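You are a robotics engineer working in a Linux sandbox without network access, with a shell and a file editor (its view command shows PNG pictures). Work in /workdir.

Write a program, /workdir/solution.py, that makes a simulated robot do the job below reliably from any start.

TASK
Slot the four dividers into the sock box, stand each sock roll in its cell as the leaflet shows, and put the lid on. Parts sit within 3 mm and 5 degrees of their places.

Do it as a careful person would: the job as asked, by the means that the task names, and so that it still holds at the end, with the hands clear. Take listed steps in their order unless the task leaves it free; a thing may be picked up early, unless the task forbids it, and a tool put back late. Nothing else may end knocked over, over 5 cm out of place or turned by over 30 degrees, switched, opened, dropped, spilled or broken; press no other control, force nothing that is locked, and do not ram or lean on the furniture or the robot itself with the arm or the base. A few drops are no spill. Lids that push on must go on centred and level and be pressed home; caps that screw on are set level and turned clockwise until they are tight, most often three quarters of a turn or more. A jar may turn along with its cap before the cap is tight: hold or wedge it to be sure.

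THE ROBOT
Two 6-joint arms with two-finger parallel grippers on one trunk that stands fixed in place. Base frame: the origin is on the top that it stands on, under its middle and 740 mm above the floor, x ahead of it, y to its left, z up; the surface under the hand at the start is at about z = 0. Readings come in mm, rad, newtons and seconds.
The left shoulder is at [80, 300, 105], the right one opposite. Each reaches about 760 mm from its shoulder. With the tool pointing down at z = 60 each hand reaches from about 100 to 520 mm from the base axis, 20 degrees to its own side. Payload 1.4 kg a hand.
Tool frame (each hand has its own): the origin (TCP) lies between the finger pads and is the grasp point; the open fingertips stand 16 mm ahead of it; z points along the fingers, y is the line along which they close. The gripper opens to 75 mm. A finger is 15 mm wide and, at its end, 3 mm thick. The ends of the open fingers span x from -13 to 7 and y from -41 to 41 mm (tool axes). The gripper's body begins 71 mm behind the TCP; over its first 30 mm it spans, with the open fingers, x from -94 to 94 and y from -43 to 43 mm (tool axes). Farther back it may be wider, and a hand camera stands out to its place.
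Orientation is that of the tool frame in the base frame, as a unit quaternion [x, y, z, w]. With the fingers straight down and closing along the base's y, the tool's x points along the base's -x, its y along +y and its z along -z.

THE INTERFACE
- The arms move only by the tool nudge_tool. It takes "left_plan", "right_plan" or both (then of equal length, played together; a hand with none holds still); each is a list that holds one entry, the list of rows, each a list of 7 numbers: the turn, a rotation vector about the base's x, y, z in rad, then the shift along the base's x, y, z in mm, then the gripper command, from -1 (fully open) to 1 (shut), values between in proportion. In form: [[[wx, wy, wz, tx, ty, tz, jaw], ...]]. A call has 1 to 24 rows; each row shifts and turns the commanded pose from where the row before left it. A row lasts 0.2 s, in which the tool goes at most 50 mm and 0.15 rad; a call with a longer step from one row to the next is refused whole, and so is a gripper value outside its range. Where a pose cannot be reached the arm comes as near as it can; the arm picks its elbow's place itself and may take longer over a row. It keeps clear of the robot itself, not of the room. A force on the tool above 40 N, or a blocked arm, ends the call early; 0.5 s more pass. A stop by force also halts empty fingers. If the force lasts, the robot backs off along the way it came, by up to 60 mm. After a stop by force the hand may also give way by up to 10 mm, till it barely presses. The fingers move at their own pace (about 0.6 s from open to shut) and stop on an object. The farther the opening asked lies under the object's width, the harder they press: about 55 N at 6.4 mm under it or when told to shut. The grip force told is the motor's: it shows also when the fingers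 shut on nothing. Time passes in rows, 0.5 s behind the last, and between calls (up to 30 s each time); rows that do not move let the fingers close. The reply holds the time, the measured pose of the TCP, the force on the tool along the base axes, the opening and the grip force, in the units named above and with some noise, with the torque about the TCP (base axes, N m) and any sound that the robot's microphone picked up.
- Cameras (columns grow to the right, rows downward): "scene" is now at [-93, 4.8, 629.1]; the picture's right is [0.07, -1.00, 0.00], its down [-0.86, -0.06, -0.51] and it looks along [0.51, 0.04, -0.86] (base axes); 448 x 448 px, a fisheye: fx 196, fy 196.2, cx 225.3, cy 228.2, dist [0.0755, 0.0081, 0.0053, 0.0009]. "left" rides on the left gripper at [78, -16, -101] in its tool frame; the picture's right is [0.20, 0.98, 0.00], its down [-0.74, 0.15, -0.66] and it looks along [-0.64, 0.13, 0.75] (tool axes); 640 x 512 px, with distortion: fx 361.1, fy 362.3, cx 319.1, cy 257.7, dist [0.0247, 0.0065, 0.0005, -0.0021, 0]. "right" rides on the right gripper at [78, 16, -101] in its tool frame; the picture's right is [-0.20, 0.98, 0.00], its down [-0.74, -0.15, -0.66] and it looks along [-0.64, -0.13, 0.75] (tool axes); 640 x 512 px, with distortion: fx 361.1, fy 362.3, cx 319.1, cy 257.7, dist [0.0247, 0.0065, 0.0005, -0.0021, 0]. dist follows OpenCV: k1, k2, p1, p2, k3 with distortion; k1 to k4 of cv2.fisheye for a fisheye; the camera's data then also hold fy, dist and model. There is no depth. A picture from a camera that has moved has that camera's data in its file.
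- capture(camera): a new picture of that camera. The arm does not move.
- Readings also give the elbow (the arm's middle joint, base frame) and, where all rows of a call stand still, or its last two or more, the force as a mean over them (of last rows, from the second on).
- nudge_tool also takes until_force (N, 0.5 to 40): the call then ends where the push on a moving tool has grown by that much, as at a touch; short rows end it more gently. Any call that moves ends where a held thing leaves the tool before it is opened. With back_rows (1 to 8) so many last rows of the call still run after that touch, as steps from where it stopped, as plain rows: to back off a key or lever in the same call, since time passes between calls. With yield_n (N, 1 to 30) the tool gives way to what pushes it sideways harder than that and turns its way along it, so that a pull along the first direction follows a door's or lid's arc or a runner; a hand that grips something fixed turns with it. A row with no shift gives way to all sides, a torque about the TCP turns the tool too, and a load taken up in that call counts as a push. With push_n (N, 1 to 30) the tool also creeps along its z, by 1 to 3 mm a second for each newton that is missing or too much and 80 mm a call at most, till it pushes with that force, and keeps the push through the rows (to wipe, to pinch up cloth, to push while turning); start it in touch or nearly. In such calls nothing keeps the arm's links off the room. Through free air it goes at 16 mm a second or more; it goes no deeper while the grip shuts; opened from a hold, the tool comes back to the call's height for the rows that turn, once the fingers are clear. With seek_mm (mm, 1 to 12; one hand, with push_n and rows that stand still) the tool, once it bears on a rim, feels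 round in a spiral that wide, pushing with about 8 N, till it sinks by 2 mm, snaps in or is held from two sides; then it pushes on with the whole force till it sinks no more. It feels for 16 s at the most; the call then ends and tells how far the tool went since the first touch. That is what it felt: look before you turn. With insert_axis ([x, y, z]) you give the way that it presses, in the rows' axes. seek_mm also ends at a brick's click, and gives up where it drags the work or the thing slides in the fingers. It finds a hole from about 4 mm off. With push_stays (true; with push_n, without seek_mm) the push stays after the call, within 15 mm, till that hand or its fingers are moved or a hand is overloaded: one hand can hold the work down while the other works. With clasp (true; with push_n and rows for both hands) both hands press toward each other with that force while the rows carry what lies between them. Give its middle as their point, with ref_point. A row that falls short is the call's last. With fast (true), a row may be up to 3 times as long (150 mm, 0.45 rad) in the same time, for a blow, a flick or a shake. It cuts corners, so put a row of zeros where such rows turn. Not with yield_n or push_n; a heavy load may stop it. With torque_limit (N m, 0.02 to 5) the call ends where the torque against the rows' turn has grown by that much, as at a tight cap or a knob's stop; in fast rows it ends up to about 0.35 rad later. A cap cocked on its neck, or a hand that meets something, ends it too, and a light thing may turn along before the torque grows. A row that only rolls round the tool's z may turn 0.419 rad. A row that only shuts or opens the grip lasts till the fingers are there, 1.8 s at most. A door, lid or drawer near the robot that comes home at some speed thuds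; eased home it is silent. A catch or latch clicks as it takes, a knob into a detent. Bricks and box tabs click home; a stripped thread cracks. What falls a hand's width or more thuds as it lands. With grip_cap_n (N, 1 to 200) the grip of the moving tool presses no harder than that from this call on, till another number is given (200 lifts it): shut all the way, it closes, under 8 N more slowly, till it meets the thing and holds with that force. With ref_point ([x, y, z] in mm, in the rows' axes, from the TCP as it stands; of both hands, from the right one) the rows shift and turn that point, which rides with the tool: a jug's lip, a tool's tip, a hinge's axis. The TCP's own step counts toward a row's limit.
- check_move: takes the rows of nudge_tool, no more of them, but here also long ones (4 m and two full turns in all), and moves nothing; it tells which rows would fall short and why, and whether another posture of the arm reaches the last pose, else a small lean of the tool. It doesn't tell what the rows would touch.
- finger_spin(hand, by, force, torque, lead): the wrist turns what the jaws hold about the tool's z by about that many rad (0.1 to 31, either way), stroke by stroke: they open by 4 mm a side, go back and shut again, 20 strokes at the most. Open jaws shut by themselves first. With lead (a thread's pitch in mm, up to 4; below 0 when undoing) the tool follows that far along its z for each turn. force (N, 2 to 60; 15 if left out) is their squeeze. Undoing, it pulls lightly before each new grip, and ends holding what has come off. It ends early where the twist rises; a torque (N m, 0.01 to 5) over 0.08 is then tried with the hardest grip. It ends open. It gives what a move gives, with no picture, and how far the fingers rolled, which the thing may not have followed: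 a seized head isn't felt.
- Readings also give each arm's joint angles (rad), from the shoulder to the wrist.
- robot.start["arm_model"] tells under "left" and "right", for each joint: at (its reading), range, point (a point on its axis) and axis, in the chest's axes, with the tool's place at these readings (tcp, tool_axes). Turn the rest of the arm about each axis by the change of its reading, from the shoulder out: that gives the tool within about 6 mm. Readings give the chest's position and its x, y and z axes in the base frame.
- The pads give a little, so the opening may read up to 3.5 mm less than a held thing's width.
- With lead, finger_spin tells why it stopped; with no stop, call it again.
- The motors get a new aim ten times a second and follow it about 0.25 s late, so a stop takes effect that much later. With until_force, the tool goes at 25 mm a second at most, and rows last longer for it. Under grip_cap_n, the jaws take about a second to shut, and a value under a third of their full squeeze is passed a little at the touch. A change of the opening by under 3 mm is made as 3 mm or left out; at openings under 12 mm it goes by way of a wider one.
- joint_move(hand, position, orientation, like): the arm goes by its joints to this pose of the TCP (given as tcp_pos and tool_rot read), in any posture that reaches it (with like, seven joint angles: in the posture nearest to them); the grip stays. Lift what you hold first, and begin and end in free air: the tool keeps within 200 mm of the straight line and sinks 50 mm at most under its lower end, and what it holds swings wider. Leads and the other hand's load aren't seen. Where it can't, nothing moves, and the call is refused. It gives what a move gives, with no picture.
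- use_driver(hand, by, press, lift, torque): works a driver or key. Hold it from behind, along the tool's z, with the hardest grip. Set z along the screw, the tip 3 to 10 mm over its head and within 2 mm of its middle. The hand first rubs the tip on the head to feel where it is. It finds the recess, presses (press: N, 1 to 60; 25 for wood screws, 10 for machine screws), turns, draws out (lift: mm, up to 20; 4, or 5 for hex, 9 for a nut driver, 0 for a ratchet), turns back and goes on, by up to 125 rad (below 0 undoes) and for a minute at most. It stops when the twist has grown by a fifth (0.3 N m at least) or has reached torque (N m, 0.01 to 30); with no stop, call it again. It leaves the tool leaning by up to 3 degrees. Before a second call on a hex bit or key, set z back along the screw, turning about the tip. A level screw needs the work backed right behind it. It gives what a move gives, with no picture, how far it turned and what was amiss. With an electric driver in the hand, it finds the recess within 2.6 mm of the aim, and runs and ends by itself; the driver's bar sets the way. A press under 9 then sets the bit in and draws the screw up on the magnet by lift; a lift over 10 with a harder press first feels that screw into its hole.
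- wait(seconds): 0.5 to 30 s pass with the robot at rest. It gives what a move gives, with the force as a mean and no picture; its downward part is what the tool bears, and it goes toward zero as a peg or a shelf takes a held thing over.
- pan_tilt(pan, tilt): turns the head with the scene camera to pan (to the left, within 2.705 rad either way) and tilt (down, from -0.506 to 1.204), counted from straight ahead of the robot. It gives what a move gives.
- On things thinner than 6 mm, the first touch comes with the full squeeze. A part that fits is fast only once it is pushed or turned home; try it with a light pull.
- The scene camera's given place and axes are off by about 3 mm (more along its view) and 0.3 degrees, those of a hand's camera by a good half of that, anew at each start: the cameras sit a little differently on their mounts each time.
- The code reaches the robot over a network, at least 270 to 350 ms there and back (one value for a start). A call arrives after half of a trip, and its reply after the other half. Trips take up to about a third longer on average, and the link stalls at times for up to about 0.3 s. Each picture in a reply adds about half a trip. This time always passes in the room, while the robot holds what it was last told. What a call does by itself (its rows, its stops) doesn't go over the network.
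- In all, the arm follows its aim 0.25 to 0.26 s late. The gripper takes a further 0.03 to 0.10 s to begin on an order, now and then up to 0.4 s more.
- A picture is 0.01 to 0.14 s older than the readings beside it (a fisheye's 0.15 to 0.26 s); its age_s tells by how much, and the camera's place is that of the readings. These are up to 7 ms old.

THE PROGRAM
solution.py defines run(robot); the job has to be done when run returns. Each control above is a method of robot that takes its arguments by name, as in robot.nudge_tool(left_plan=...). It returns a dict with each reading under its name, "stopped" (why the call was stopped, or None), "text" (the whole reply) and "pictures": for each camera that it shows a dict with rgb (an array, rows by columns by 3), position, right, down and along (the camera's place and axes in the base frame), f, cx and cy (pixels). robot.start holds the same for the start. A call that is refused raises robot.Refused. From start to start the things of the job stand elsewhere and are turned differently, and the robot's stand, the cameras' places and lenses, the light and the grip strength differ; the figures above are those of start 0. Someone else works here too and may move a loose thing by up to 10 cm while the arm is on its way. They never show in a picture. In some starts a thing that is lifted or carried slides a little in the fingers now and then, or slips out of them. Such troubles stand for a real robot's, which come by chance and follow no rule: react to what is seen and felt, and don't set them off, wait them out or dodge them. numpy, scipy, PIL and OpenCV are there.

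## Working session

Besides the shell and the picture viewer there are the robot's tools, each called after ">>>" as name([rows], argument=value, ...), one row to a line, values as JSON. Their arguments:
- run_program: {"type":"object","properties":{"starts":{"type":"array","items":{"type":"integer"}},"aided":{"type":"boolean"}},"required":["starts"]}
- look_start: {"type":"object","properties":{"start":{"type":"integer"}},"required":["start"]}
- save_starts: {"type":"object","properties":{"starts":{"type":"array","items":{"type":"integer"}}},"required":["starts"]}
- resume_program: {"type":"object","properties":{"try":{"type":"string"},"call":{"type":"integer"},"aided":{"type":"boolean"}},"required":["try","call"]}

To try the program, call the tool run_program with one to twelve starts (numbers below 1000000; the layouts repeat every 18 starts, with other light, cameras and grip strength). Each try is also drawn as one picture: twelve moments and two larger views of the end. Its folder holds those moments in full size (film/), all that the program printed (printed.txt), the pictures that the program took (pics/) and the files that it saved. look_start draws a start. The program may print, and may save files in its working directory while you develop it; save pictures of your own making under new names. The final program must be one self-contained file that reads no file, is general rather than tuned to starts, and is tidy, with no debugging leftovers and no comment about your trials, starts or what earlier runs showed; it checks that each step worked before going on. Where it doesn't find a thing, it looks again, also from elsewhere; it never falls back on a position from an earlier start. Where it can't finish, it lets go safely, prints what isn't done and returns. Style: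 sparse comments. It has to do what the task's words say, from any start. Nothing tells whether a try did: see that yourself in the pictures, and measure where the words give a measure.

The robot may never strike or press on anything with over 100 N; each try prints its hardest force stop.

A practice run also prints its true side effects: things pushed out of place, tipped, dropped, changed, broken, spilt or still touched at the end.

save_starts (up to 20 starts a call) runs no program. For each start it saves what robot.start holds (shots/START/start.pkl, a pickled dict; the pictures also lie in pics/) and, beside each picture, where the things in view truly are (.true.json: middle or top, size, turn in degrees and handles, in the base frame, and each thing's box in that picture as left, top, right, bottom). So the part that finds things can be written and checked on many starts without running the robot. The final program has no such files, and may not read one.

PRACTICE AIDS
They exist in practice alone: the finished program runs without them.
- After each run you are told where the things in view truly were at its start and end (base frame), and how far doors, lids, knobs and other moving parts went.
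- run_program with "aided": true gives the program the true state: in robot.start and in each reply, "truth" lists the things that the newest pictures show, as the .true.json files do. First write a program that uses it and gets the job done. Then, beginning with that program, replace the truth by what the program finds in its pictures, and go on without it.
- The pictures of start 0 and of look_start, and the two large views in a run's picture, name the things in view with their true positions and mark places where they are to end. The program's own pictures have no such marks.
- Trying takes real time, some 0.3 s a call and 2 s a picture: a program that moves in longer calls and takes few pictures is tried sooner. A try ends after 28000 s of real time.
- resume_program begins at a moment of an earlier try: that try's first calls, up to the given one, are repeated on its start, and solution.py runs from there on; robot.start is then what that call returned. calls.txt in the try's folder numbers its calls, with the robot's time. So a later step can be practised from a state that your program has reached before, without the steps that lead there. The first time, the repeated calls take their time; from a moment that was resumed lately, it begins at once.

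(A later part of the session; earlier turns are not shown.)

```bash
cd /workdir && cat src/b_arm.py src/e_things.py src/z_run.py
```

```text
# ---------------------------------------------------------------- arms

LINK = 45.0


class Solid:
    """A block about the frame T, widened by a radius."""

    def __init__(self, T, half, radius=0.0):
        self.T, self.back, self.half, self.radius = T, inv(T), np.array(half, float), radius

    def hull(self):
        P = grid(*[[-1, 0, 1]] * 3) * self.half
        return apply(self.T, (P[:, None] + ring(self.radius, 0, 8)).reshape(-1, 3))

    def gap(self, P):
        d = np.abs(apply(self.back, P)) - self.half
        a, b, c = np.moveaxis(d, -1, 0)
        flat = np.hypot(np.maximum(a, 0), np.maximum(b, 0)) + np.minimum(np.maximum(a, b), 0) - self.radius
        return np.hypot(np.maximum(flat, 0), np.maximum(c, 0)) + np.minimum(np.maximum(flat, c), 0)


def block(T, half, height, radius=0.0):
    return Solid(T @ frame(Z * height / 2), [*half, height / 2], radius)


def post(p, radius, height):
    return block(frame([p[0], p[1], 0]), [0, 0], height, radius)


MAST = [Solid(frame([-83, 0, 305], rot(-Y * 0.32)), [17, 15, 270]), block(frame(), [36, 36], 70), post([0, 0], 52, 40)]
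KEEP_OFF = [Solid(frame([-68, 0, 305], rot(-Y * 0.32)), [0, 0, 285], 32), block(frame([-4, 0, 0]), [41, 41], 80), post([-4, 0], 34, 112), post([0, 0], 57, 52)]


def link_points(P):
    """Points along the links, from the wrist to the shoulder."""
    return np.stack([P[:, 5], P[:, 4]] + [P[:, j] + s * (P[:, j - 1] - P[:, j]) for j in (3, 2) for s in np.arange(5) / 5] + [P[:, 1]], 1)


def hand_hulls(width):
    """Convex parts of the hand that its camera sees, in the tool frame."""
    tip = [[9, 0, 17], [9, 3, 17], [-5, 0, 17], [-5, 3, 17]]
    knee = [[9, 0, -13], [9, 8, -13], [-26, 0, -10], [-26, 8, -13]]
    root = [[10, 28, -52], [10, 28, -72], [10, 0, -72], [-62, 0, -62], [-62, 28, -62]]
    parts = [(np.array(P) + [0, width / 2, 0]) * [1, s, 1] for s in (1, -1) for P in (tip + knee, knee + root)]
    return parts + [grid([-60, 10], np.array([-38, 28]) + width / 2, [-63, -75]), grid([-90, 8], [-46, 46], [-70, -85])]


def hand_balls(width, side):
    """Rows of x, y, z and radius that fill the hand, in the tool frame."""
    finger = np.array([[6.5, 1.5, 14.5, 1.5], [-2.5, 1.5, 14.5, 1.5], [5.5, 2.5, 2, 2.5], [-11, 2.5, 2, 2.5], [4, 3.8, -12, 3.8],
                       [-9, 3.8, -12, 3.8], [-22, 3.8, -12, 3.8], [1, 7, -26, 7], [-15, 7, -26, 7], [-30, 7, -28, 7],
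                       [-2, 12, -45, 12], [-22, 12, -45, 12], [-42, 12, -48, 12], [-4, 14, -62, 14], [-48, 14, -62, 14]])
    finger[:, 1] += width / 2
    body = np.r_[np.c_[grid([-78, -52, -26, 0], [-30, 0, 30], [-86]), np.full(12, 17)], np.c_[grid([-90], [-40, 40], [-76, -96]), np.full(4, 6)]]
    return np.r_[finger, finger * [1, -1, 1, 1], body, [[78, -16 * side, -101, 22], [45, -10 * side, -112, 16]]]


class Arm:
    # How far off may be: the joints' zeros, the tool's frame, the arm's foot, and each joint by its play.
    ERRORS = np.r_[np.array([0.5, 0.2, 0.5, 2, 2, 2, 0.3, 0.3, 0.3]) * DEG, 2, 2, 2, np.array([0.3, 1, 0.1]) * DEG, 7, 7, 2,
                   np.array([0.13, 0.13, 0.08, 0.16, 0.2, 0.1]) * DEG]
    SAG = 0.0019 * DEG  # of the shoulder, for each mm that the wrist stands out

    def __init__(self, robot, name, chest):
        self.robot, self.name, self.side = robot, name, 1 if name == 'left' else -1
        self.kin = Kinematics(robot.start['arm_model'][name], chest)
        self.read(robot.start)
        self.aim, self.sent, self.opening, self.adrift, self.calibrated = self.q, self.kin.pose(self.q), 75.0, False, False
        self.held, self.hold = None, None  # the thing in the fingers, and its frame in the tool's
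        self.stand = [post(self.kin.base, 61, 120), block(frame(self.kin.base - Y * 50 * self.side), [45, 61], 48)]
        self.barred = []  # joint angles that the robot would not go to
        self.lag = np.array([[-2, -2, -4, -6, -7, -9], [2, 4, 2, 8, 7, 9]]) / 1000
        self.mount = inv(self.told) @ View(robot.start['pictures'][name]).T
        self.bias, self.doubt, self.seen_at = np.zeros(24), np.diag(self.ERRORS ** 2), self.q
        self.raised = self.kin.solve([tool_at(self.kin.base + [r, 0, z], 0, lean * DEG) for r, z, lean in
                                      ((270, 195, 15), (350, 215, 28), (200, 190, 10), (300, 260, 40), (430, 230, 40))])

    def read(self, reply):
        """Takes the readings; the tool's pose is told more finely than the joints."""
        name = self.name
        q = np.array(reply[name + '_joint angles'])[Kinematics.JOINTS]
        self.told = frame(reply[name + '_tcp_pos'], Rot.from_quat(reply[name + '_tool_rot']).as_matrix())
        weight = np.array([1000, 1000, 1000, 8, 8, 8])
        J = self.kin.jacobian(q) * weight[:, None]
        self.q = q + np.linalg.solve(J.T @ J + 800 ** 2 * np.eye(6), J.T @ (weight * untwist(inv(self.kin.pose(q)) @ self.told)))
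        self.reply, self.width, self.force = reply, reply[name + '_width'], np.array(reply[name + '_wrist_force'])

    def offset(self, q):
        wrist = self.kin.chain(np.nan_to_num(q))[1][:, 5] - self.kin.base
        return self.bias[:6] + self.bias[18:] + np.outer(self.SAG * np.hypot(wrist[:, 0], wrist[:, 1]), np.eye(6)[1])

    def foot(self):
        return frame(self.kin.base) @ twist(self.bias[12:18]) @ frame(-self.kin.base)

    def chain(self, q):
        """True tool frames and joint points, as far as the camera has shown them."""
        T, P, _ = self.kin.chain(q + self.offset(q))
        return self.foot() @ T @ twist(self.bias[6:12]), apply(self.foot(), P)

    def pose(self, q=None):
        return self.chain(self.q if q is None else q)[0][0]

    def solve(self, goals):
        q = self.kin.solve(inv(self.foot()) @ np.asarray(goals) @ inv(twist(self.bias[6:12])))
        return q - self.offset(q - self.offset(q))

    def effect(self):
        """Twist of the camera for each error."""
        J = self.kin.jacobian(self.q)
        return adjoint(inv(self.mount)) @ np.c_[J, np.eye(6), adjoint(inv(self.pose()) @ frame(self.kin.base)), J]

    def camera(self):
        """The camera's frame and its covariance; the joints' play is known only near where it was last seen."""
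        keep = np.r_[np.ones(18), np.full(6, np.exp(-np.linalg.norm(self.q - self.seen_at) / 0.5 - 0.05))]
        self.bias, self.seen_at = self.bias * keep, self.q
        self.doubt = self.doubt * np.outer(keep, keep) + np.diag((1 - keep ** 2) * self.ERRORS ** 2)
        return self.pose() @ self.mount, self.effect() @ self.doubt @ self.effect().T

    def learn(self, error, C):
        """Takes in by what twist the camera was seen to be off."""
        H = self.effect()
        gain = self.doubt @ H.T @ np.linalg.inv(H @ self.doubt @ H.T + C)
        self.bias = self.bias + gain @ error
        self.doubt = self.doubt - gain @ H @ self.doubt

    def forget(self, T, C):
        """Allows for the frame T, which the arm goes by, to be off by the covariance C."""
        A = adjoint(shifted(T, -self.kin.base))
        self.doubt[12:18, 12:18] += A @ C @ A.T
        self.calibrated = False

    def centre(self, y):
        """Moves the tool's frame sideways to where the pads were seen to meet."""
        self.bias[10] += y
        self.mount, self.hold = shifted(self.mount, -Y * y), shifted(self.hold, -Y * y)

    def gaps(self, q, solids, width=None):
        """For rows of joint angles: the least gap of arm and load to the robot or the solids, and the height of hand and load."""
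        def parts(T, P):
            return np.einsum('nij,kj->nki', T[:, :3, :3], balls[:, :3]) + T[:, None, :3, 3], link_points(P)

        def least(solids, hand, links, pad=0.0):
            points, radii = np.concatenate([hand, links], 1), np.r_[balls[:, 3] + pad, np.full(links.shape[1], LINK)]
            return [(solid.gap(points) - radii).min(1) for solid in solids]

        q, balls = np.nan_to_num(q), hand_balls(self.opening if width is None else width, self.side)
        if self.held:
            balls = np.r_[balls, np.c_[apply(self.hold, self.held.balls[:, :3]), self.held.balls[:, 3]]]
        hand, links = parts(*self.kin.chain(q)[:2])  # the robot keeps clear of itself by its readings
        own = np.linalg.norm(hand[:, :, None] - links[:, None, -6:], axis=3).min(2) - LINK - 3
        gaps = [(own - balls[:, 3]).min(1)] + least(self.stand, hand, links[:, :0]) + least(KEEP_OFF, hand, links)
        gaps += [150 * (np.linalg.norm(q - at, axis=1) - 0.15) for at in self.barred]
        hand, links = parts(*self.chain(q))
        gaps += [links[..., 2].min(1) - LINK] + least(solids, hand, links[:, :-1], 0.1 * np.maximum(-40 - balls[:, 2], 0))
        return np.c_[np.min(gaps, 0), (hand[..., 2] - balls[:, 3]).min(1)]

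    def body(self):
        """The arm as solids."""
        T, P = self.chain(self.q)
        links = [Solid(frame(p), [0, 0, LINK], LINK) for p in link_points(P)[0]]
        return links + self.stand + [Solid(T[0] @ frame([0, 0, -55]), [100, 60, 75])]

    def send(self, aims):
        """Plays a row for each of the aimed joint angles. The robot rounds rows, so what is cut off goes into the next."""
        rows = []
        for T in self.kin.chain(aims)[0]:
            turn, shift = rotvec(T[:3, :3] @ self.sent[:3, :3].T).round(4), (T - self.sent)[:3, 3].round(1)
            self.sent = frame(self.sent[:3, 3] + shift, rot(turn) @ self.sent[:3, :3])
            rows.append([*turn.tolist(), *shift.tolist(), float(1 - self.opening / 37.5)])
        self.aim = aims[-1]
        for i in range(0, len(rows), 24):
            self.read(self.robot.nudge_tool(**{self.name + '_plan': [rows[i:i + 24]]}))
            if short := 'out of reach' in self.reply['text']:
                self.barred.append(aims[min(np.linalg.norm(aims - self.q, axis=1).argmin() + 1, len(aims) - 1)])
            if self.reply['stopped'] or short:
                self.aim, self.sent, self.adrift = self.q, self.kin.pose(self.q), True
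                raise Trouble(f"{self.name} arm stopped: {self.reply['stopped'] or 'out of reach'}")
            if self.dropped():
                raise Trouble(f'the {self.held} has left the fingers')

    def dropped(self):
        return self.held and self.width < self.held.width / 2 - 0.5

    def steps(self, a, b, pace):
        """Joint angles from a to b, so close that the tool goes about pace mm from one to the next."""
        T = self.kin.chain(np.linspace(a, b, 9))[0]
        way = np.linalg.norm(np.diff(T[:, :3, 3], axis=0), axis=1).max()
        turn = np.linalg.norm(rotvec(T[1:, :3, :3] @ T[:-1, :3, :3].transpose(0, 2, 1)), axis=1).max()
        return np.linspace(a, b, 1 + max(1, int(np.ceil(8 * max(way, 310 * turn) / pace))))[1:]

    def follow(self, path, pace=40.0, learn=0.2):
        """Follows joint angles, aiming past each by what friction holds the joint back."""
        aims, at, way = [self.aim], self.q, np.zeros(6)
        for q in path:
            go = np.abs(q - at) > 0.0007
            way = np.where(go, np.sign(q - at), way)
            aims += list(self.steps(aims[-1], np.where(go, q - np.where(way > 0, *self.lag), aims[-1]), pace))
            at = np.where(go, q, at)
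        ease = [aims[-1] + (aims[-2] - aims[-1]) * s for s in (0.4, 0.1, 0, 0)]
        self.send(aims[1:-1] + ease)
        miss = np.clip(self.q - self.aim - np.where(way > 0, *self.lag), -0.006, 0.006) * (way != 0)
        self.lag += learn * miss * np.array([np.where(way > 0, 1, 0.3), np.where(way > 0, 0.3, 1)])

    def glide(self, goal, pace=15.0, learn=0.2):
        """Goes straight to a pose."""
        T = self.pose()
        d = untwist(inv(T) @ goal)
        n = int(max(np.linalg.norm(d[3:]), 310 * np.linalg.norm(d[:3])) / pace * 1.1) + 1
        path = self.solve([T @ twist(d * (k + 1) / n) for k in range(n)])
        if self.kin.margin(path).min() < -0.01:
            raise Trouble(f'{self.name} arm cannot reach')
        self.follow(path, min(2 * pace + 6, 42), learn)

    def sink(self, goal, heights, give, learn=0.0):
        """Goes down to a pose by steps, till something holds it back by more than give; returns the height that is left."""
        left = heights[0]
        for height in heights:
            height = max(height, left - give - 1.5)
            self.glide(shifted(goal, Z * height), 3, learn)
            left = (self.pose() - goal)[2, 3]
            if left > height + give or self.force[2] > 25:
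                break
        return left

    def settle(self, goal, point=(0, 0, 0), near=0.7, turn=0.006, tries=5):
        """Creeps to a pose; the big joints make up, at the point, for steps that are too fine for the wrist."""
        for _ in range(tries):
            e = untwist(inv(self.pose()) @ goal)
            off = e[3:] + np.cross(e[:3], point)
            if np.linalg.norm(off) < near and np.linalg.norm(e[:3]) < turn:
                break
            J = self.kin.jacobian(self.q)
            dq = np.linalg.solve(J, e)
            dq[3:] *= np.abs(dq[3:]) > 0.6 * turn
            J = J[3:] + np.cross(J[:3].T, point).T
            dq[:3] = np.linalg.solve(J[:, :3], off - J[:, 3:] @ dq[3:])
            self.follow([self.q + np.clip(dq, -0.1, 0.1)], 8, 0.4)

    def way_up(self, T, height, back=0.0):
        """Joint angles that rise from a pose; they tip the tool and draw it in no more than the reach asks for."""
        radial = (T[:3, 3] - self.kin.base) * [1, 1, 0]
        out, behind, draw = unit(radial), unit(np.cross(Z, T[:3, 1])), np.clip(0.75 * (np.linalg.norm(radial) - 250), -75, 150)
        for tip in sorted(np.arange(-21, 31, 3) * DEG, key=abs):
            q = self.solve([frame(T[:3, 3] + Z * height * s + (behind * back - out * tip * draw) * s ** 2,
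                                  rot(np.cross(out, Z) * tip * s ** 2) @ T[:3, :3]) for s in np.linspace(0, 1, 7)])
            if self.kin.margin(q).min() > 0.02:
                return q
        raise Trouble(f'{self.name} arm cannot reach')

    def rise(self, height=95.0):
        """Goes up till hand and load are that high."""
        missing = height - self.gaps([self.q], [])[0, 1]
        if missing > 3:
            self.follow(self.way_up(self.pose(), missing)[1:], 20)

    def travel(self, goal, solids):
        """Goes to joint angles above the rolls, by way of raised poses or a random search where the straight way is blocked."""
        start, known = self.q, {}
        ends = self.gaps([start, goal], solids) - 2

        def free(a, b, gain=45):
            if (key := (a.tobytes(), b.tobytes(), gain)) not in known:
                q = self.steps(a, b, 10)
                need = np.minimum(*(end + np.outer(np.linalg.norm(q - at, axis=1), [gain, 45]) for end, at in zip(ends, (start, goal))))
                known[key] = (self.gaps(q, solids) >= np.minimum(need, [15, 15 + ROLL_H])).all()
            return known[key]

        def vias(raised, *ends):
            return [np.r_[a[0], raised[1:5], b[5]] for a, b in ends]

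        middle, ways = (start + goal) / 2, [[]]
        for q in self.raised:
            ways += [vias(q, (a, a)) for a in (middle, start, goal)]
            ways += [vias(q, (start, start), (goal, goal)), vias(q, (start, start), (start, goal), (goal, goal)),
                     vias(q, (start, start), (goal, start), (goal, goal)), vias(q, (start, start), (start, 0 * q), (goal, 0 * q), (goal, goal))]
            ways += [vias(q, (start, start)) + vias(p, (goal, goal)) for p in self.raised]
        ways = sorted(([start, *way, goal] for way in ways), key=lambda way: np.linalg.norm(np.diff(way, axis=0), axis=1).sum())
        way = next((way[1:] for way in ways if all(free(a, b) for a, b in zip(way, way[1:]))), None)
        self.follow(way or self.search(start, goal, lambda a, b: free(a, b, 8)))
        if self.adrift:
            with suppress(self.robot.Refused):
                self.read(self.robot.joint_move(hand=self.name, position=self.sent[:3, 3].tolist(), like=self.reply[self.name + '_joint angles'],
                                                orientation=Rot.from_matrix(self.sent[:3, :3]).as_quat().tolist()))
                self.adrift = False

    def search(self, start, goal, free):
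        """A way between joint angles: trees of free steps grow from both ends till they meet."""
        def nearest(tree, q):
            return min(tree, key=lambda way: np.linalg.norm(way[-1] - q))

        trees, rng = ([[start]], [[goal]]), np.random.default_rng(0)
        for k in range(3000):
            target = np.clip(rng.normal((start + goal) / 2, np.abs(start - goal) / 2 + 0.4), self.kin.low + [0.1, 0.1, 0.4, 0.1, 0.1, 0.1], self.kin.high - 0.1)
            way = nearest(trees[k % 2], target)
            q = way[-1] + unit(target - way[-1]) * min(0.35, np.linalg.norm(target - way[-1]))
            if self.pose(q)[2, 2] < -0.6 and free(way[-1], q):
                trees[k % 2].append(way + [q])
                other = nearest(trees[1 - k % 2], q)
                if free(q, other[-1]):
                    way, short = (way + [q] + other[::-1])[::-1 if k % 2 else 1], []
                    while len(way) > 1:
                        way = way[next((i for i in range(len(way) - 1, 1, -1) if free(way[0], way[i])), 1):]
                        short.append(way[0])
                    return short
        raise Trouble(f'no free way for the {self.name} arm')

    def grip(self, opening):
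        """The fingers shake the arm toward its aim, so the aim is first brought to where it stands."""
        self.send([self.q - self.lag.mean(0)] * 2)
        self.opening = opening
        self.send([self.aim] * 3)

    def look(self, picture, table):
        view = View(picture, table)
        view.T, view.C = self.camera()
        for P in hand_hulls(self.width):
            view.hide(apply(inv(self.mount), P), 6)
        return view

    def fix(self, view, model, T):
        """Corrects the arm's pose and the view's by a thing that stands at T."""
        A = adjoint(inv(view.T) @ T)
        back = np.linalg.inv(A)
        fit = Fit(view, model, T, back @ view.C @ back.T + spread(0.15, 0.7), 50 if view.C[2, 2] > DEG ** 2 / 4 else 25)
        if fit.hits >= 25 and fit.share > 0.55 and fit.strain < 45:
            C = np.linalg.inv(fit.H + np.linalg.inv(spread(30, 300)))
            self.learn(-A @ C @ fit.pull, A @ (C + spread(0.05, 0.2)) @ A.T)
            view.T, view.C = self.pose() @ self.mount, self.effect() @ self.doubt @ self.effect().T
            fit.good = True
        return fit


# ---------------------------------------------------------------- the parts

PAD = frame([2, 0, -5])  # the tool's frame from the middle of its pads


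def border(T, bar, height):
    """The four sides of a frame as big as the box."""
    return [block(T @ frame(u * (a - bar / 2)), np.abs(u * bar / 2 + t * b)[:2], height) for u, t, a, b in sides(BOX)]


class Part:
    """A part at the frame T. Once it is in the box, seat is the frame in the box's at which it belongs."""
    lift, symmetry, lying, checked = 90, 2, False, False
    seat = fallen = taken = None

    def __init__(self, name, T):
        self.name, self.T, self.origin = name, T, T

    def __str__(self):
        return f'{self.name} {type(self).__name__.lower()}'

    def opaque(self):
        return self.solids()

    def turned(self, T):
        ways = self.symmetry if self.seat is None or isinstance(self, Divider) else 1
        return [T @ upright([0, 0, 0], 2 * np.pi * k / ways) for k in range(ways)]


class Divider(Part):
    width, opening, leans, slid = 4.0, 15.0, range(0, 31, 5), False

    def __init__(self, kind, T):
        super().__init__(kind, T)
        self.half, self.edges = LENGTH[kind] / 2, divider_edges(kind)
        self.balls = np.c_[grid(np.linspace(3 - self.half, self.half - 3, 15), [0], [3, TALL - 3]), np.full(30, 3)]

    def solids(self):
        return [block(self.T, [self.half, self.width / 2], TALL)]

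    def astray(self, T, goal):
        """How far off its ends are at T."""
        return np.abs(apply(T - goal, np.outer([-1, 1], X * self.half))).max()

    def grasps(self, lean, final):
        """Costs and frames of the tool. For the final move, the camera has to see the end behind the fingers."""
        ends = (60, 48, 42, 36) if final else self.half + np.array([0, -30, 30])
        return [(abs(end - ends[0]) / 5, upright([0, 0, 0], yaw) @ tool_at([end - self.half, 0, TALL - 14], 0, lean) @ PAD)
                for yaw in (0, np.pi) for end in ends]


class Roll(Part):
    width, opening, leans, symmetry = 2 * ROLL_R, 62.0, [*range(0, 56, 5), -5, -10], 24
    balls = np.r_[np.c_[ring(ROLL_R - 4, 4, 8), np.full(8, 4)], [[0, 0, ROLL_H / 2, ROLL_R]]]
    tones, score = (), 0.0

    def solids(self):
        return [block(self.T, [0, 0], ROLL_H, ROLL_R)]

    def grasps(self, lean, final):
        return [(cost, tool_at([0, 0, ROLL_H - depth], yaw, lean) @ PAD) for cost, depth in ((0, 15), (20, 6)) for yaw in np.arange(0, 360, 15) * DEG]


class Lid(Part):
    width, opening, leans, lift = 2 * KNOB_R, 54.0, range(0, 46, 5), 30
    balls = np.c_[outline(BOX - 5, 5, 25), np.full(len(outline(BOX - 5, 5, 25)), 6)]
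    edges = staticmethod(lid_edges)

    def solids(self):
        return [block(self.T, BOX, LID_TOP), block(self.T, [0, 0], KNOB_TOP, KNOB_R)]

    def opaque(self):
        return border(self.T, LID_BAR, LID_TOP) + self.solids()[1:]

    def grasps(self, lean, final):
        return [(0, tool_at([0, 0, KNOB_TOP - 6], yaw, lean) @ PAD) for yaw in np.arange(0, 360, 10) * DEG]


def run(robot):
    job = Job(robot)
    if job.attempt(job.read_leaflet):
        rolls = [(Roll, name, cell) for name, cell in zip(job.plan, CELLS)]
        for step in SLOTS + rolls + rolls + [COVER]:
            if not job.attempt(job.assemble, *step):
                part = job.seated(step[2])
                if not part or part.fallen is not None or job.left.held or job.right.held:
                    break
    for arm in job.arms:
        job.withdraw(arm)
    undone = [str(kind(name, place)) for kind, name, place in SLOTS + [(Roll, *r) for r in zip(job.plan or SOCKS, CELLS)] + [COVER]
              if not (job.seated(place) and job.seated(place).checked)]
    print('Not done: ' + ', '.join(undone) if undone else 'The box is filled and shut.')
```

```bash
cd /workdir && for s in 161 163 165 166 162; do echo "== $s"; grep -h "DROP\|TRACE\|TROUBLE" runs/051_start$s/log.txt | cut -c1-260; done; ls runs/051_start160
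```

```text
== 161
DROP 36 long divider slot:1461 w 0.0 step 8 [353.4 539.1  91.2]
TROUBLE 36 Trouble('forced drop') attempt:1769/assemble:1738/slot:1461/show_end:1450/travel:1121/travel:449/follow:370
TRACE 46 long divider from [353.5 539.1   0. ] 54 to [339.6 575.1  23.8] yaw 80.1 tilt 0.6 true [([262.0, 580.0, 32.0], -90.0, 0), ([338.0, 577.0, 24.0], -100.0, 0)] cpu 8.0
TROUBLE 55 Trouble('left arm stopped: stopped in row 9 (left hand): the held thing left the tool; the commanded pose is now the measured one') attempt:1769/assemble:1738/slot:1459/lift:1360/rise:424/follow:370/send:347
TRACE 65 long divider from [340.8 574.3   0. ] 80 to [335.7 555.7   1.2] yaw 88.1 tilt 88.9 true [([262.0, 580.0, 32.0], -90.0, 0), ([337.0, 557.0, 2.0], -92.0, 90)] cpu 8.0
TROUBLE 78 Trouble('the long divider does not lie as it seemed') attempt:1769/assemble:1735/stand_up:1546/take_lying:1497
TRACE 89 long divider from [359.7 554.9   0.7] 88 to [339.5 554.6   0.9] yaw 88.2 tilt 85.7 true [([262.0, 580.0, 32.0], -90.0, 0), ([337.0, 557.0, 2.0], -92.0, 90)] cpu 8.5
TROUBLE 107 Trouble('the long divider is not in the fingers') attempt:1769/assemble:1735/stand_up:1546/take_lying:1514/close:1336
TRACE 117 long divider from [360.6 554.6   0.9] 88 to [339.4 553.8   1.5] yaw 87.7 tilt 85.6 true [([262.0, 580.0, 32.0], -90.0, 0), ([337.0, 556.0, 2.0], -92.0, 90)] cpu 8.4
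TROUBLE 139 Trouble('the long divider is not in the fingers') attempt:1769/assemble:1735/stand_up:1546/take_lying:1514/close:1336
TRACE 149 long divider from [361.3 553.9   1.2] -92 to [337.3 554.4   2.1] yaw 88.0 tilt 89.4 true [([262.0, 580.0, 32.0], -90.0, 0), ([337.0, 556.0, 2.0], -92.0, 90)] cpu 7.5
TROUBLE 169 Trouble('the long divider is not in the fingers') attempt:1769/assemble:1735/stand_up:1546/take_lying:1514/close:1336
TRACE 179 long divider from [360.9 553.9   1.4] -92 to [340.2 553.7   1. ] yaw 88.1 tilt 85.6 true [([262.0, 580.0, 32.0], -90.0, 0), ([337.0, 556.0, 2.0], -92.0, 90)] cpu 8.5
TROUBLE 200 Trouble('the long divider is not in the fingers') attempt:1769/assemble:1735/stand_up:1546/take_lying:1514/close:1336
TRACE 210 long divider from [361.1 554.    1.2] 88 to [260.5 577.9  44. ] yaw 92.7 tilt 163.2 true [([262.0, 580.0, 32.0], -90.0, 0), ([337.0, 556.0, 2.0], -92.0, 90)] cpu 8.3
TROUBLE 249 Trouble('no free way for the right arm') attempt:1769/assemble:1735/stand_up:1549/hand_over:1524/travel:1121/travel:449/search:475
== 163
DROP 35 long divider slot:1461 w 0.0 step 5 [328.8 376.4  89.5]
TROUBLE 35 Trouble('forced drop') attempt:1769/assemble:1738/slot:1461/show_end:1450/travel:1121/travel:449/follow:370
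TRACE 46 long divider from [328.9 376.4   0. ] 69 to [313.  393.6  41.5] yaw 90.3 tilt 34.8 true [([324.0, 433.0, 24.0], -89.0, 0), ([308.0, 390.0, 42.0], -90.0, 32)] cpu 8.7
TROUBLE 82 Trouble('the long divider is not in the fingers') attempt:1769/assemble:1735/stand_up:1546/take_lying:1514/close:1336
TRACE 92 long divider from [312.3 394.1  17. ] -90 to [302.4 393.6  31.7] yaw 90.1 tilt 0.4 true [([308.0, 432.0, 24.0], -90.0, 16), ([296.0, 389.0, 32.0], -90.0, 0)] cpu 8.2
TROUBLE 143 Trouble('the long divider is not where it was') attempt:1769/assemble:1729/take:1313/locate:1295
TRACE 161 long divider from [328.6 437.2   0. ] 92 to [348.7 436.5   1.9] yaw 90.7 tilt 85.8 true [([342.0, 432.0, 2.0], -90.0, 90), ([362.0, 80.0, 30.0], 90.0, 0)] cpu 9.6
TROUBLE 178 Trouble('the long divider is not in the fingers') attempt:1769/assemble:1735/stand_up:1546/take_lying:1514/close:1336
TRACE 188 long divider from [370.3 434.5   2.9] -90 to [348.4 437.2   2.1] yaw 91.2 tilt 87.7 true [([340.0, 432.0, 2.0], -89.0, 90), ([362.0, 80.0, 30.0], 90.0, 0)] cpu 8.9
TROUBLE 278 Trouble('the box is not where it was') attempt:1769/assemble:1738/slot:1465/in_hand:1368/look:1192
DROP 373 short divider slot:1461 w 0.0 step 26 [244.1 186.4 153.7]
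TROUBLE 373 Trouble('forced drop') attempt:1769/assemble:1738/slot:1461/show_end:1450/travel:1121/travel:449/follow:370
TRACE 384 short divider from [244.2 186.6   0. ] 38 to [289.  270.1   8.7] yaw 16.2 tilt 89.2 true [([194.0, 390.0, 32.0], -90.0, 0), ([285.0, 265.0, 9.0], -164.0, 90)] cpu 7.3
== 165
DROP 35 long divider slot:1459/lift:1360 w 0.0 step 7 [348.4 469.   86.5]
TROUBLE 35 Trouble('forced drop') attempt:1769/assemble:1738/slot:1459/lift:1360/rise:424/follow:370
TRACE 45 long divider from [348.4 469.    0. ] 81 to [355.7 468.9  24.1] yaw 80.5 tilt 0.6 true [([169.0, 473.0, 24.0], -90.0, 0), ([348.0, 467.0, 24.0], -99.0, 0)] cpu 8.2
DROP 165 short divider slot:1461 w 0.0 step 22 [326.9 313.9 138.8]
TROUBLE 165 Trouble('forced drop') attempt:1769/assemble:1738/slot:1461/show_end:1450/travel:1121/travel:449/follow:370
TRACE 176 short divider from [326.9 313.9   0. ] 34 to [336.1 407.2  16.7] yaw 43.5 tilt 54.8 true [([331.0, 404.0, 15.0], -136.0, 55), ([228.0, 490.0, 32.0], -90.0, 0)] cpu 8.2
TROUBLE 234 Trouble('no free way for the right arm') attempt:1769/assemble:1735/stand_up:1549/hand_over:1524/travel:1121/travel:449/search:475
TROUBLE 314 Trouble('left arm stopped: stopped in row 6 (left hand): the force on the tool passed its limit at 49 N (the readings are from after the stop); the commanded pose is now the measured one') attempt:1769/assemble:1738/slot:1476/glide:382/follow:370/s
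TROUBLE 322 Trouble('left arm stopped: stopped in row 8 (left hand): the force on the tool passed its limit at 46 N (the readings are from after the stop); the commanded pose is now the measured one') attempt:1767/recover:1758/carry:1386/follow:370/send:347
TROUBLE 326 Trouble('left arm stopped: stopped in row 9 (left hand): the force on the tool passed its limit at 49 N (the readings are from after the stop); the commanded pose is now the measured one') attempt:1767/recover:1758/carry:1386/follow:370/send:347
TROUBLE 330 Trouble('left arm stopped: stopped in row 11 (left hand): the force on the tool passed its limit at 45 N (the readings are from after the stop); the commanded pose is now the measured one') attempt:1767/recover:1758/carry:1386/follow:370/send:347
TROUBLE 334 Trouble('left arm stopped: stopped in row 10 (left hand): the force on the tool passed its limit at 46 N (the readings are from after the stop); the commanded pose is now the measured one') attempt:1767/recover:1758/carry:1386/follow:370/send:347
TROUBLE 338 Trouble('left arm stopped: stopped in row 10 (left hand): the force on the tool passed its limit at 47 N (the readings are from after the stop); the commanded pose is now the measured one') attempt:1767/recover:1758/carry:1386/follow:370/send:347
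== 166
DROP 37 long divider slot:1461 w 0.0 step 39 [424.1 530.  136.5]
TROUBLE 37 Trouble('forced drop') attempt:1769/assemble:1738/slot:1461/show_end:1450/travel:1121/travel:449/follow:370
TRACE 47 long divider from [424.1 530.    0. ] 80 to [370.3 618.1  29.8] yaw 86.3 tilt 41.1 true [([349.0, 616.0, 24.0], -94.0, 0), ([316.0, 610.0, 24.0], -88.0, 0)] cpu 7.9
TROUBLE 59 Trouble('the long divider does not lie as it seemed') attempt:1769/assemble:1735/stand_up:1546/take_lying:1497
TRACE 68 long divider from [386.1 617.3  11.8] 86 to [354.3 614.2  43.8] yaw 86.1 tilt 175.6 true [([349.0, 616.0, 24.0], -94.0, 0), ([316.0, 610.0, 24.0], -88.0, 0)] cpu 8.4
TROUBLE 97 Trouble('the long divider is not in the fingers') attempt:1769/assemble:1735/stand_up:1546/take_lying:1514/close:1336
TRACE 107 long divider from [349.3 615.6  58.8] 87 to [316.9 590.   74.7] yaw 71.9 tilt 133.5 true [([339.0, 613.0, 24.0], -93.0, 0), ([334.0, 608.0, 24.0], -93.0, 0)] cpu 8.5
TROUBLE 109 Trouble('the long divider does not lie as it seemed') attempt:1769/assemble:1735/stand_up:1546/take_lying:1497
TRACE 118 long divider from [302.4 599.7  91.2] 72 to [340.1 612.1  25.3] yaw 86.5 tilt 4.0 true [([339.0, 613.0, 24.0], -93.0, 0), ([334.0, 608.0, 24.0], -93.0, 0)] cpu 8.9
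TROUBLE 130 Trouble('the long divider is not in the fingers') attempt:1769/assemble:1733/retake:1718/grasp:1329/close:1336
TRACE 140 long divider from [338.4 612.    1.4] 87 to [339.5 609.9  29.7] yaw 86.4 tilt 4.0 true [([339.0, 614.0, 24.0], -94.0, 0), ([334.0, 609.0, 24.0], -94.0, 0)] cpu 8.0
TROUBLE 152 Trouble('the long divider is not in the fingers') attempt:1769/assemble:1733/retake:1718/grasp:1329/close:1336
TRACE 162 long divider from [337.8 610.    5.7] 86 to [339.4 613.2  27.2] yaw 86.7 tilt 2.2 true [([338.0, 615.0, 24.0], -94.0, 0), ([334.0, 610.0, 24.0], -94.0, 0)] cpu 8.9
TROUBLE 176 Trouble('the long divider is not in the fingers') attempt:1769/assemble:1733/retake:1718/grasp:1329/close:1336
TRACE 187 long divider from [338.5 613.4   3.2] 87 to [337.6 614.2  26.9] yaw 87.2 tilt 4.4 true [([336.0, 615.0, 24.0], -93.0, 0), ([332.0, 610.0, 24.0], -93.0, 0)] cpu 8.4
TROUBLE 197 Trouble('the long divider is not in the fingers') attempt:1769/assemble:1733/retake:1718/grasp:1329/close:1336
== 162
DROP 35 long divider slot:1461 w 0.0 step 16 [385.9 463.9 128.6]
TROUBLE 35 Trouble('forced drop') attempt:1769/assemble:1738/slot:1461/show_end:1450/travel:1121/travel:449/follow:370
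TRACE 45 long divider from [386.  463.9   0. ] 43 to [385.9 534.7  48.5] yaw 59.1 tilt 81.7 true [([337.0, 563.0, 2.0], -91.0, 90), ([393.0, 529.0, 48.0], -121.0, 82)] cpu 8.2
TROUBLE 150 Trouble('the long divider is not where it was') attempt:1769/assemble:1729/take:1313/locate:1295
TRACE 168 long divider from [336.3 569.    0. ] 84 to [332.  569.7   1.9] yaw 89.7 tilt 85.6 true [([337.0, 563.0, 2.0], -91.0, 90), ([362.0, 281.0, 30.0], -90.0, 0)] cpu 8.8
TROUBLE 188 Trouble('the long divider is not in the fingers') attempt:1769/assemble:1735/stand_up:1546/take_lying:1514/close:1336
TRACE 198 long divider from [353.3 569.5   2.8] -91 to [330.  569.8   2.4] yaw 89.5 tilt 88.4 true [([337.0, 563.0, 2.0], -91.0, 90), ([362.0, 281.0, 30.0], -90.0, 0)] cpu 8.3
TROUBLE 200 Trouble('the long divider does not lie as it seemed') attempt:1769/assemble:1735/stand_up:1546/take_lying:1497
TRACE 209 long divider from [354.  569.6   1.8] 89 to [332.5 569.6   2. ] yaw 89.5 tilt 85.4 true [([337.0, 563.0, 2.0], -91.0, 90), ([362.0, 281.0, 30.0], -90.0, 0)] cpu 8.2
DROP 312 short divider slot:1459/lift:1360 w 0.0 step 10 [185.  592.8  82.7]
TROUBLE 312 Trouble('forced drop') attempt:1769/assemble:1738/slot:1459/lift:1360/rise:424/follow:370
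TRACE 321 short divider from [185.1 592.9   0. ] 91 to [151.5 592.4   8.8] yaw 89.8 tilt 95.2 true [([159.0, 587.0, 6.0], -90.0, 100), ([228.0, 590.0, 32.0], -90.0, 0)] cpu 8.6
TROUBLE 342 Trouble('the short divider is not in the fingers') attempt:1769/assemble:1735/stand_up:1546/take_lying:1514/close:1336
TRACE 352 short divider from [175.5 591.4  12.3] 90 to [125.6 587.1   2.4] yaw 98.4 tilt 93.5 true [([134.0, 582.0, 2.0], -82.0, 90), ([228.0, 590.0, 32.0], -90.0, 0)] cpu 7.0
calls.txt
cp_015.pkl
cp_263.pkl
dbg
film
film.png
log.txt
pics
printed.txt
rec.pkl
solution.py
```

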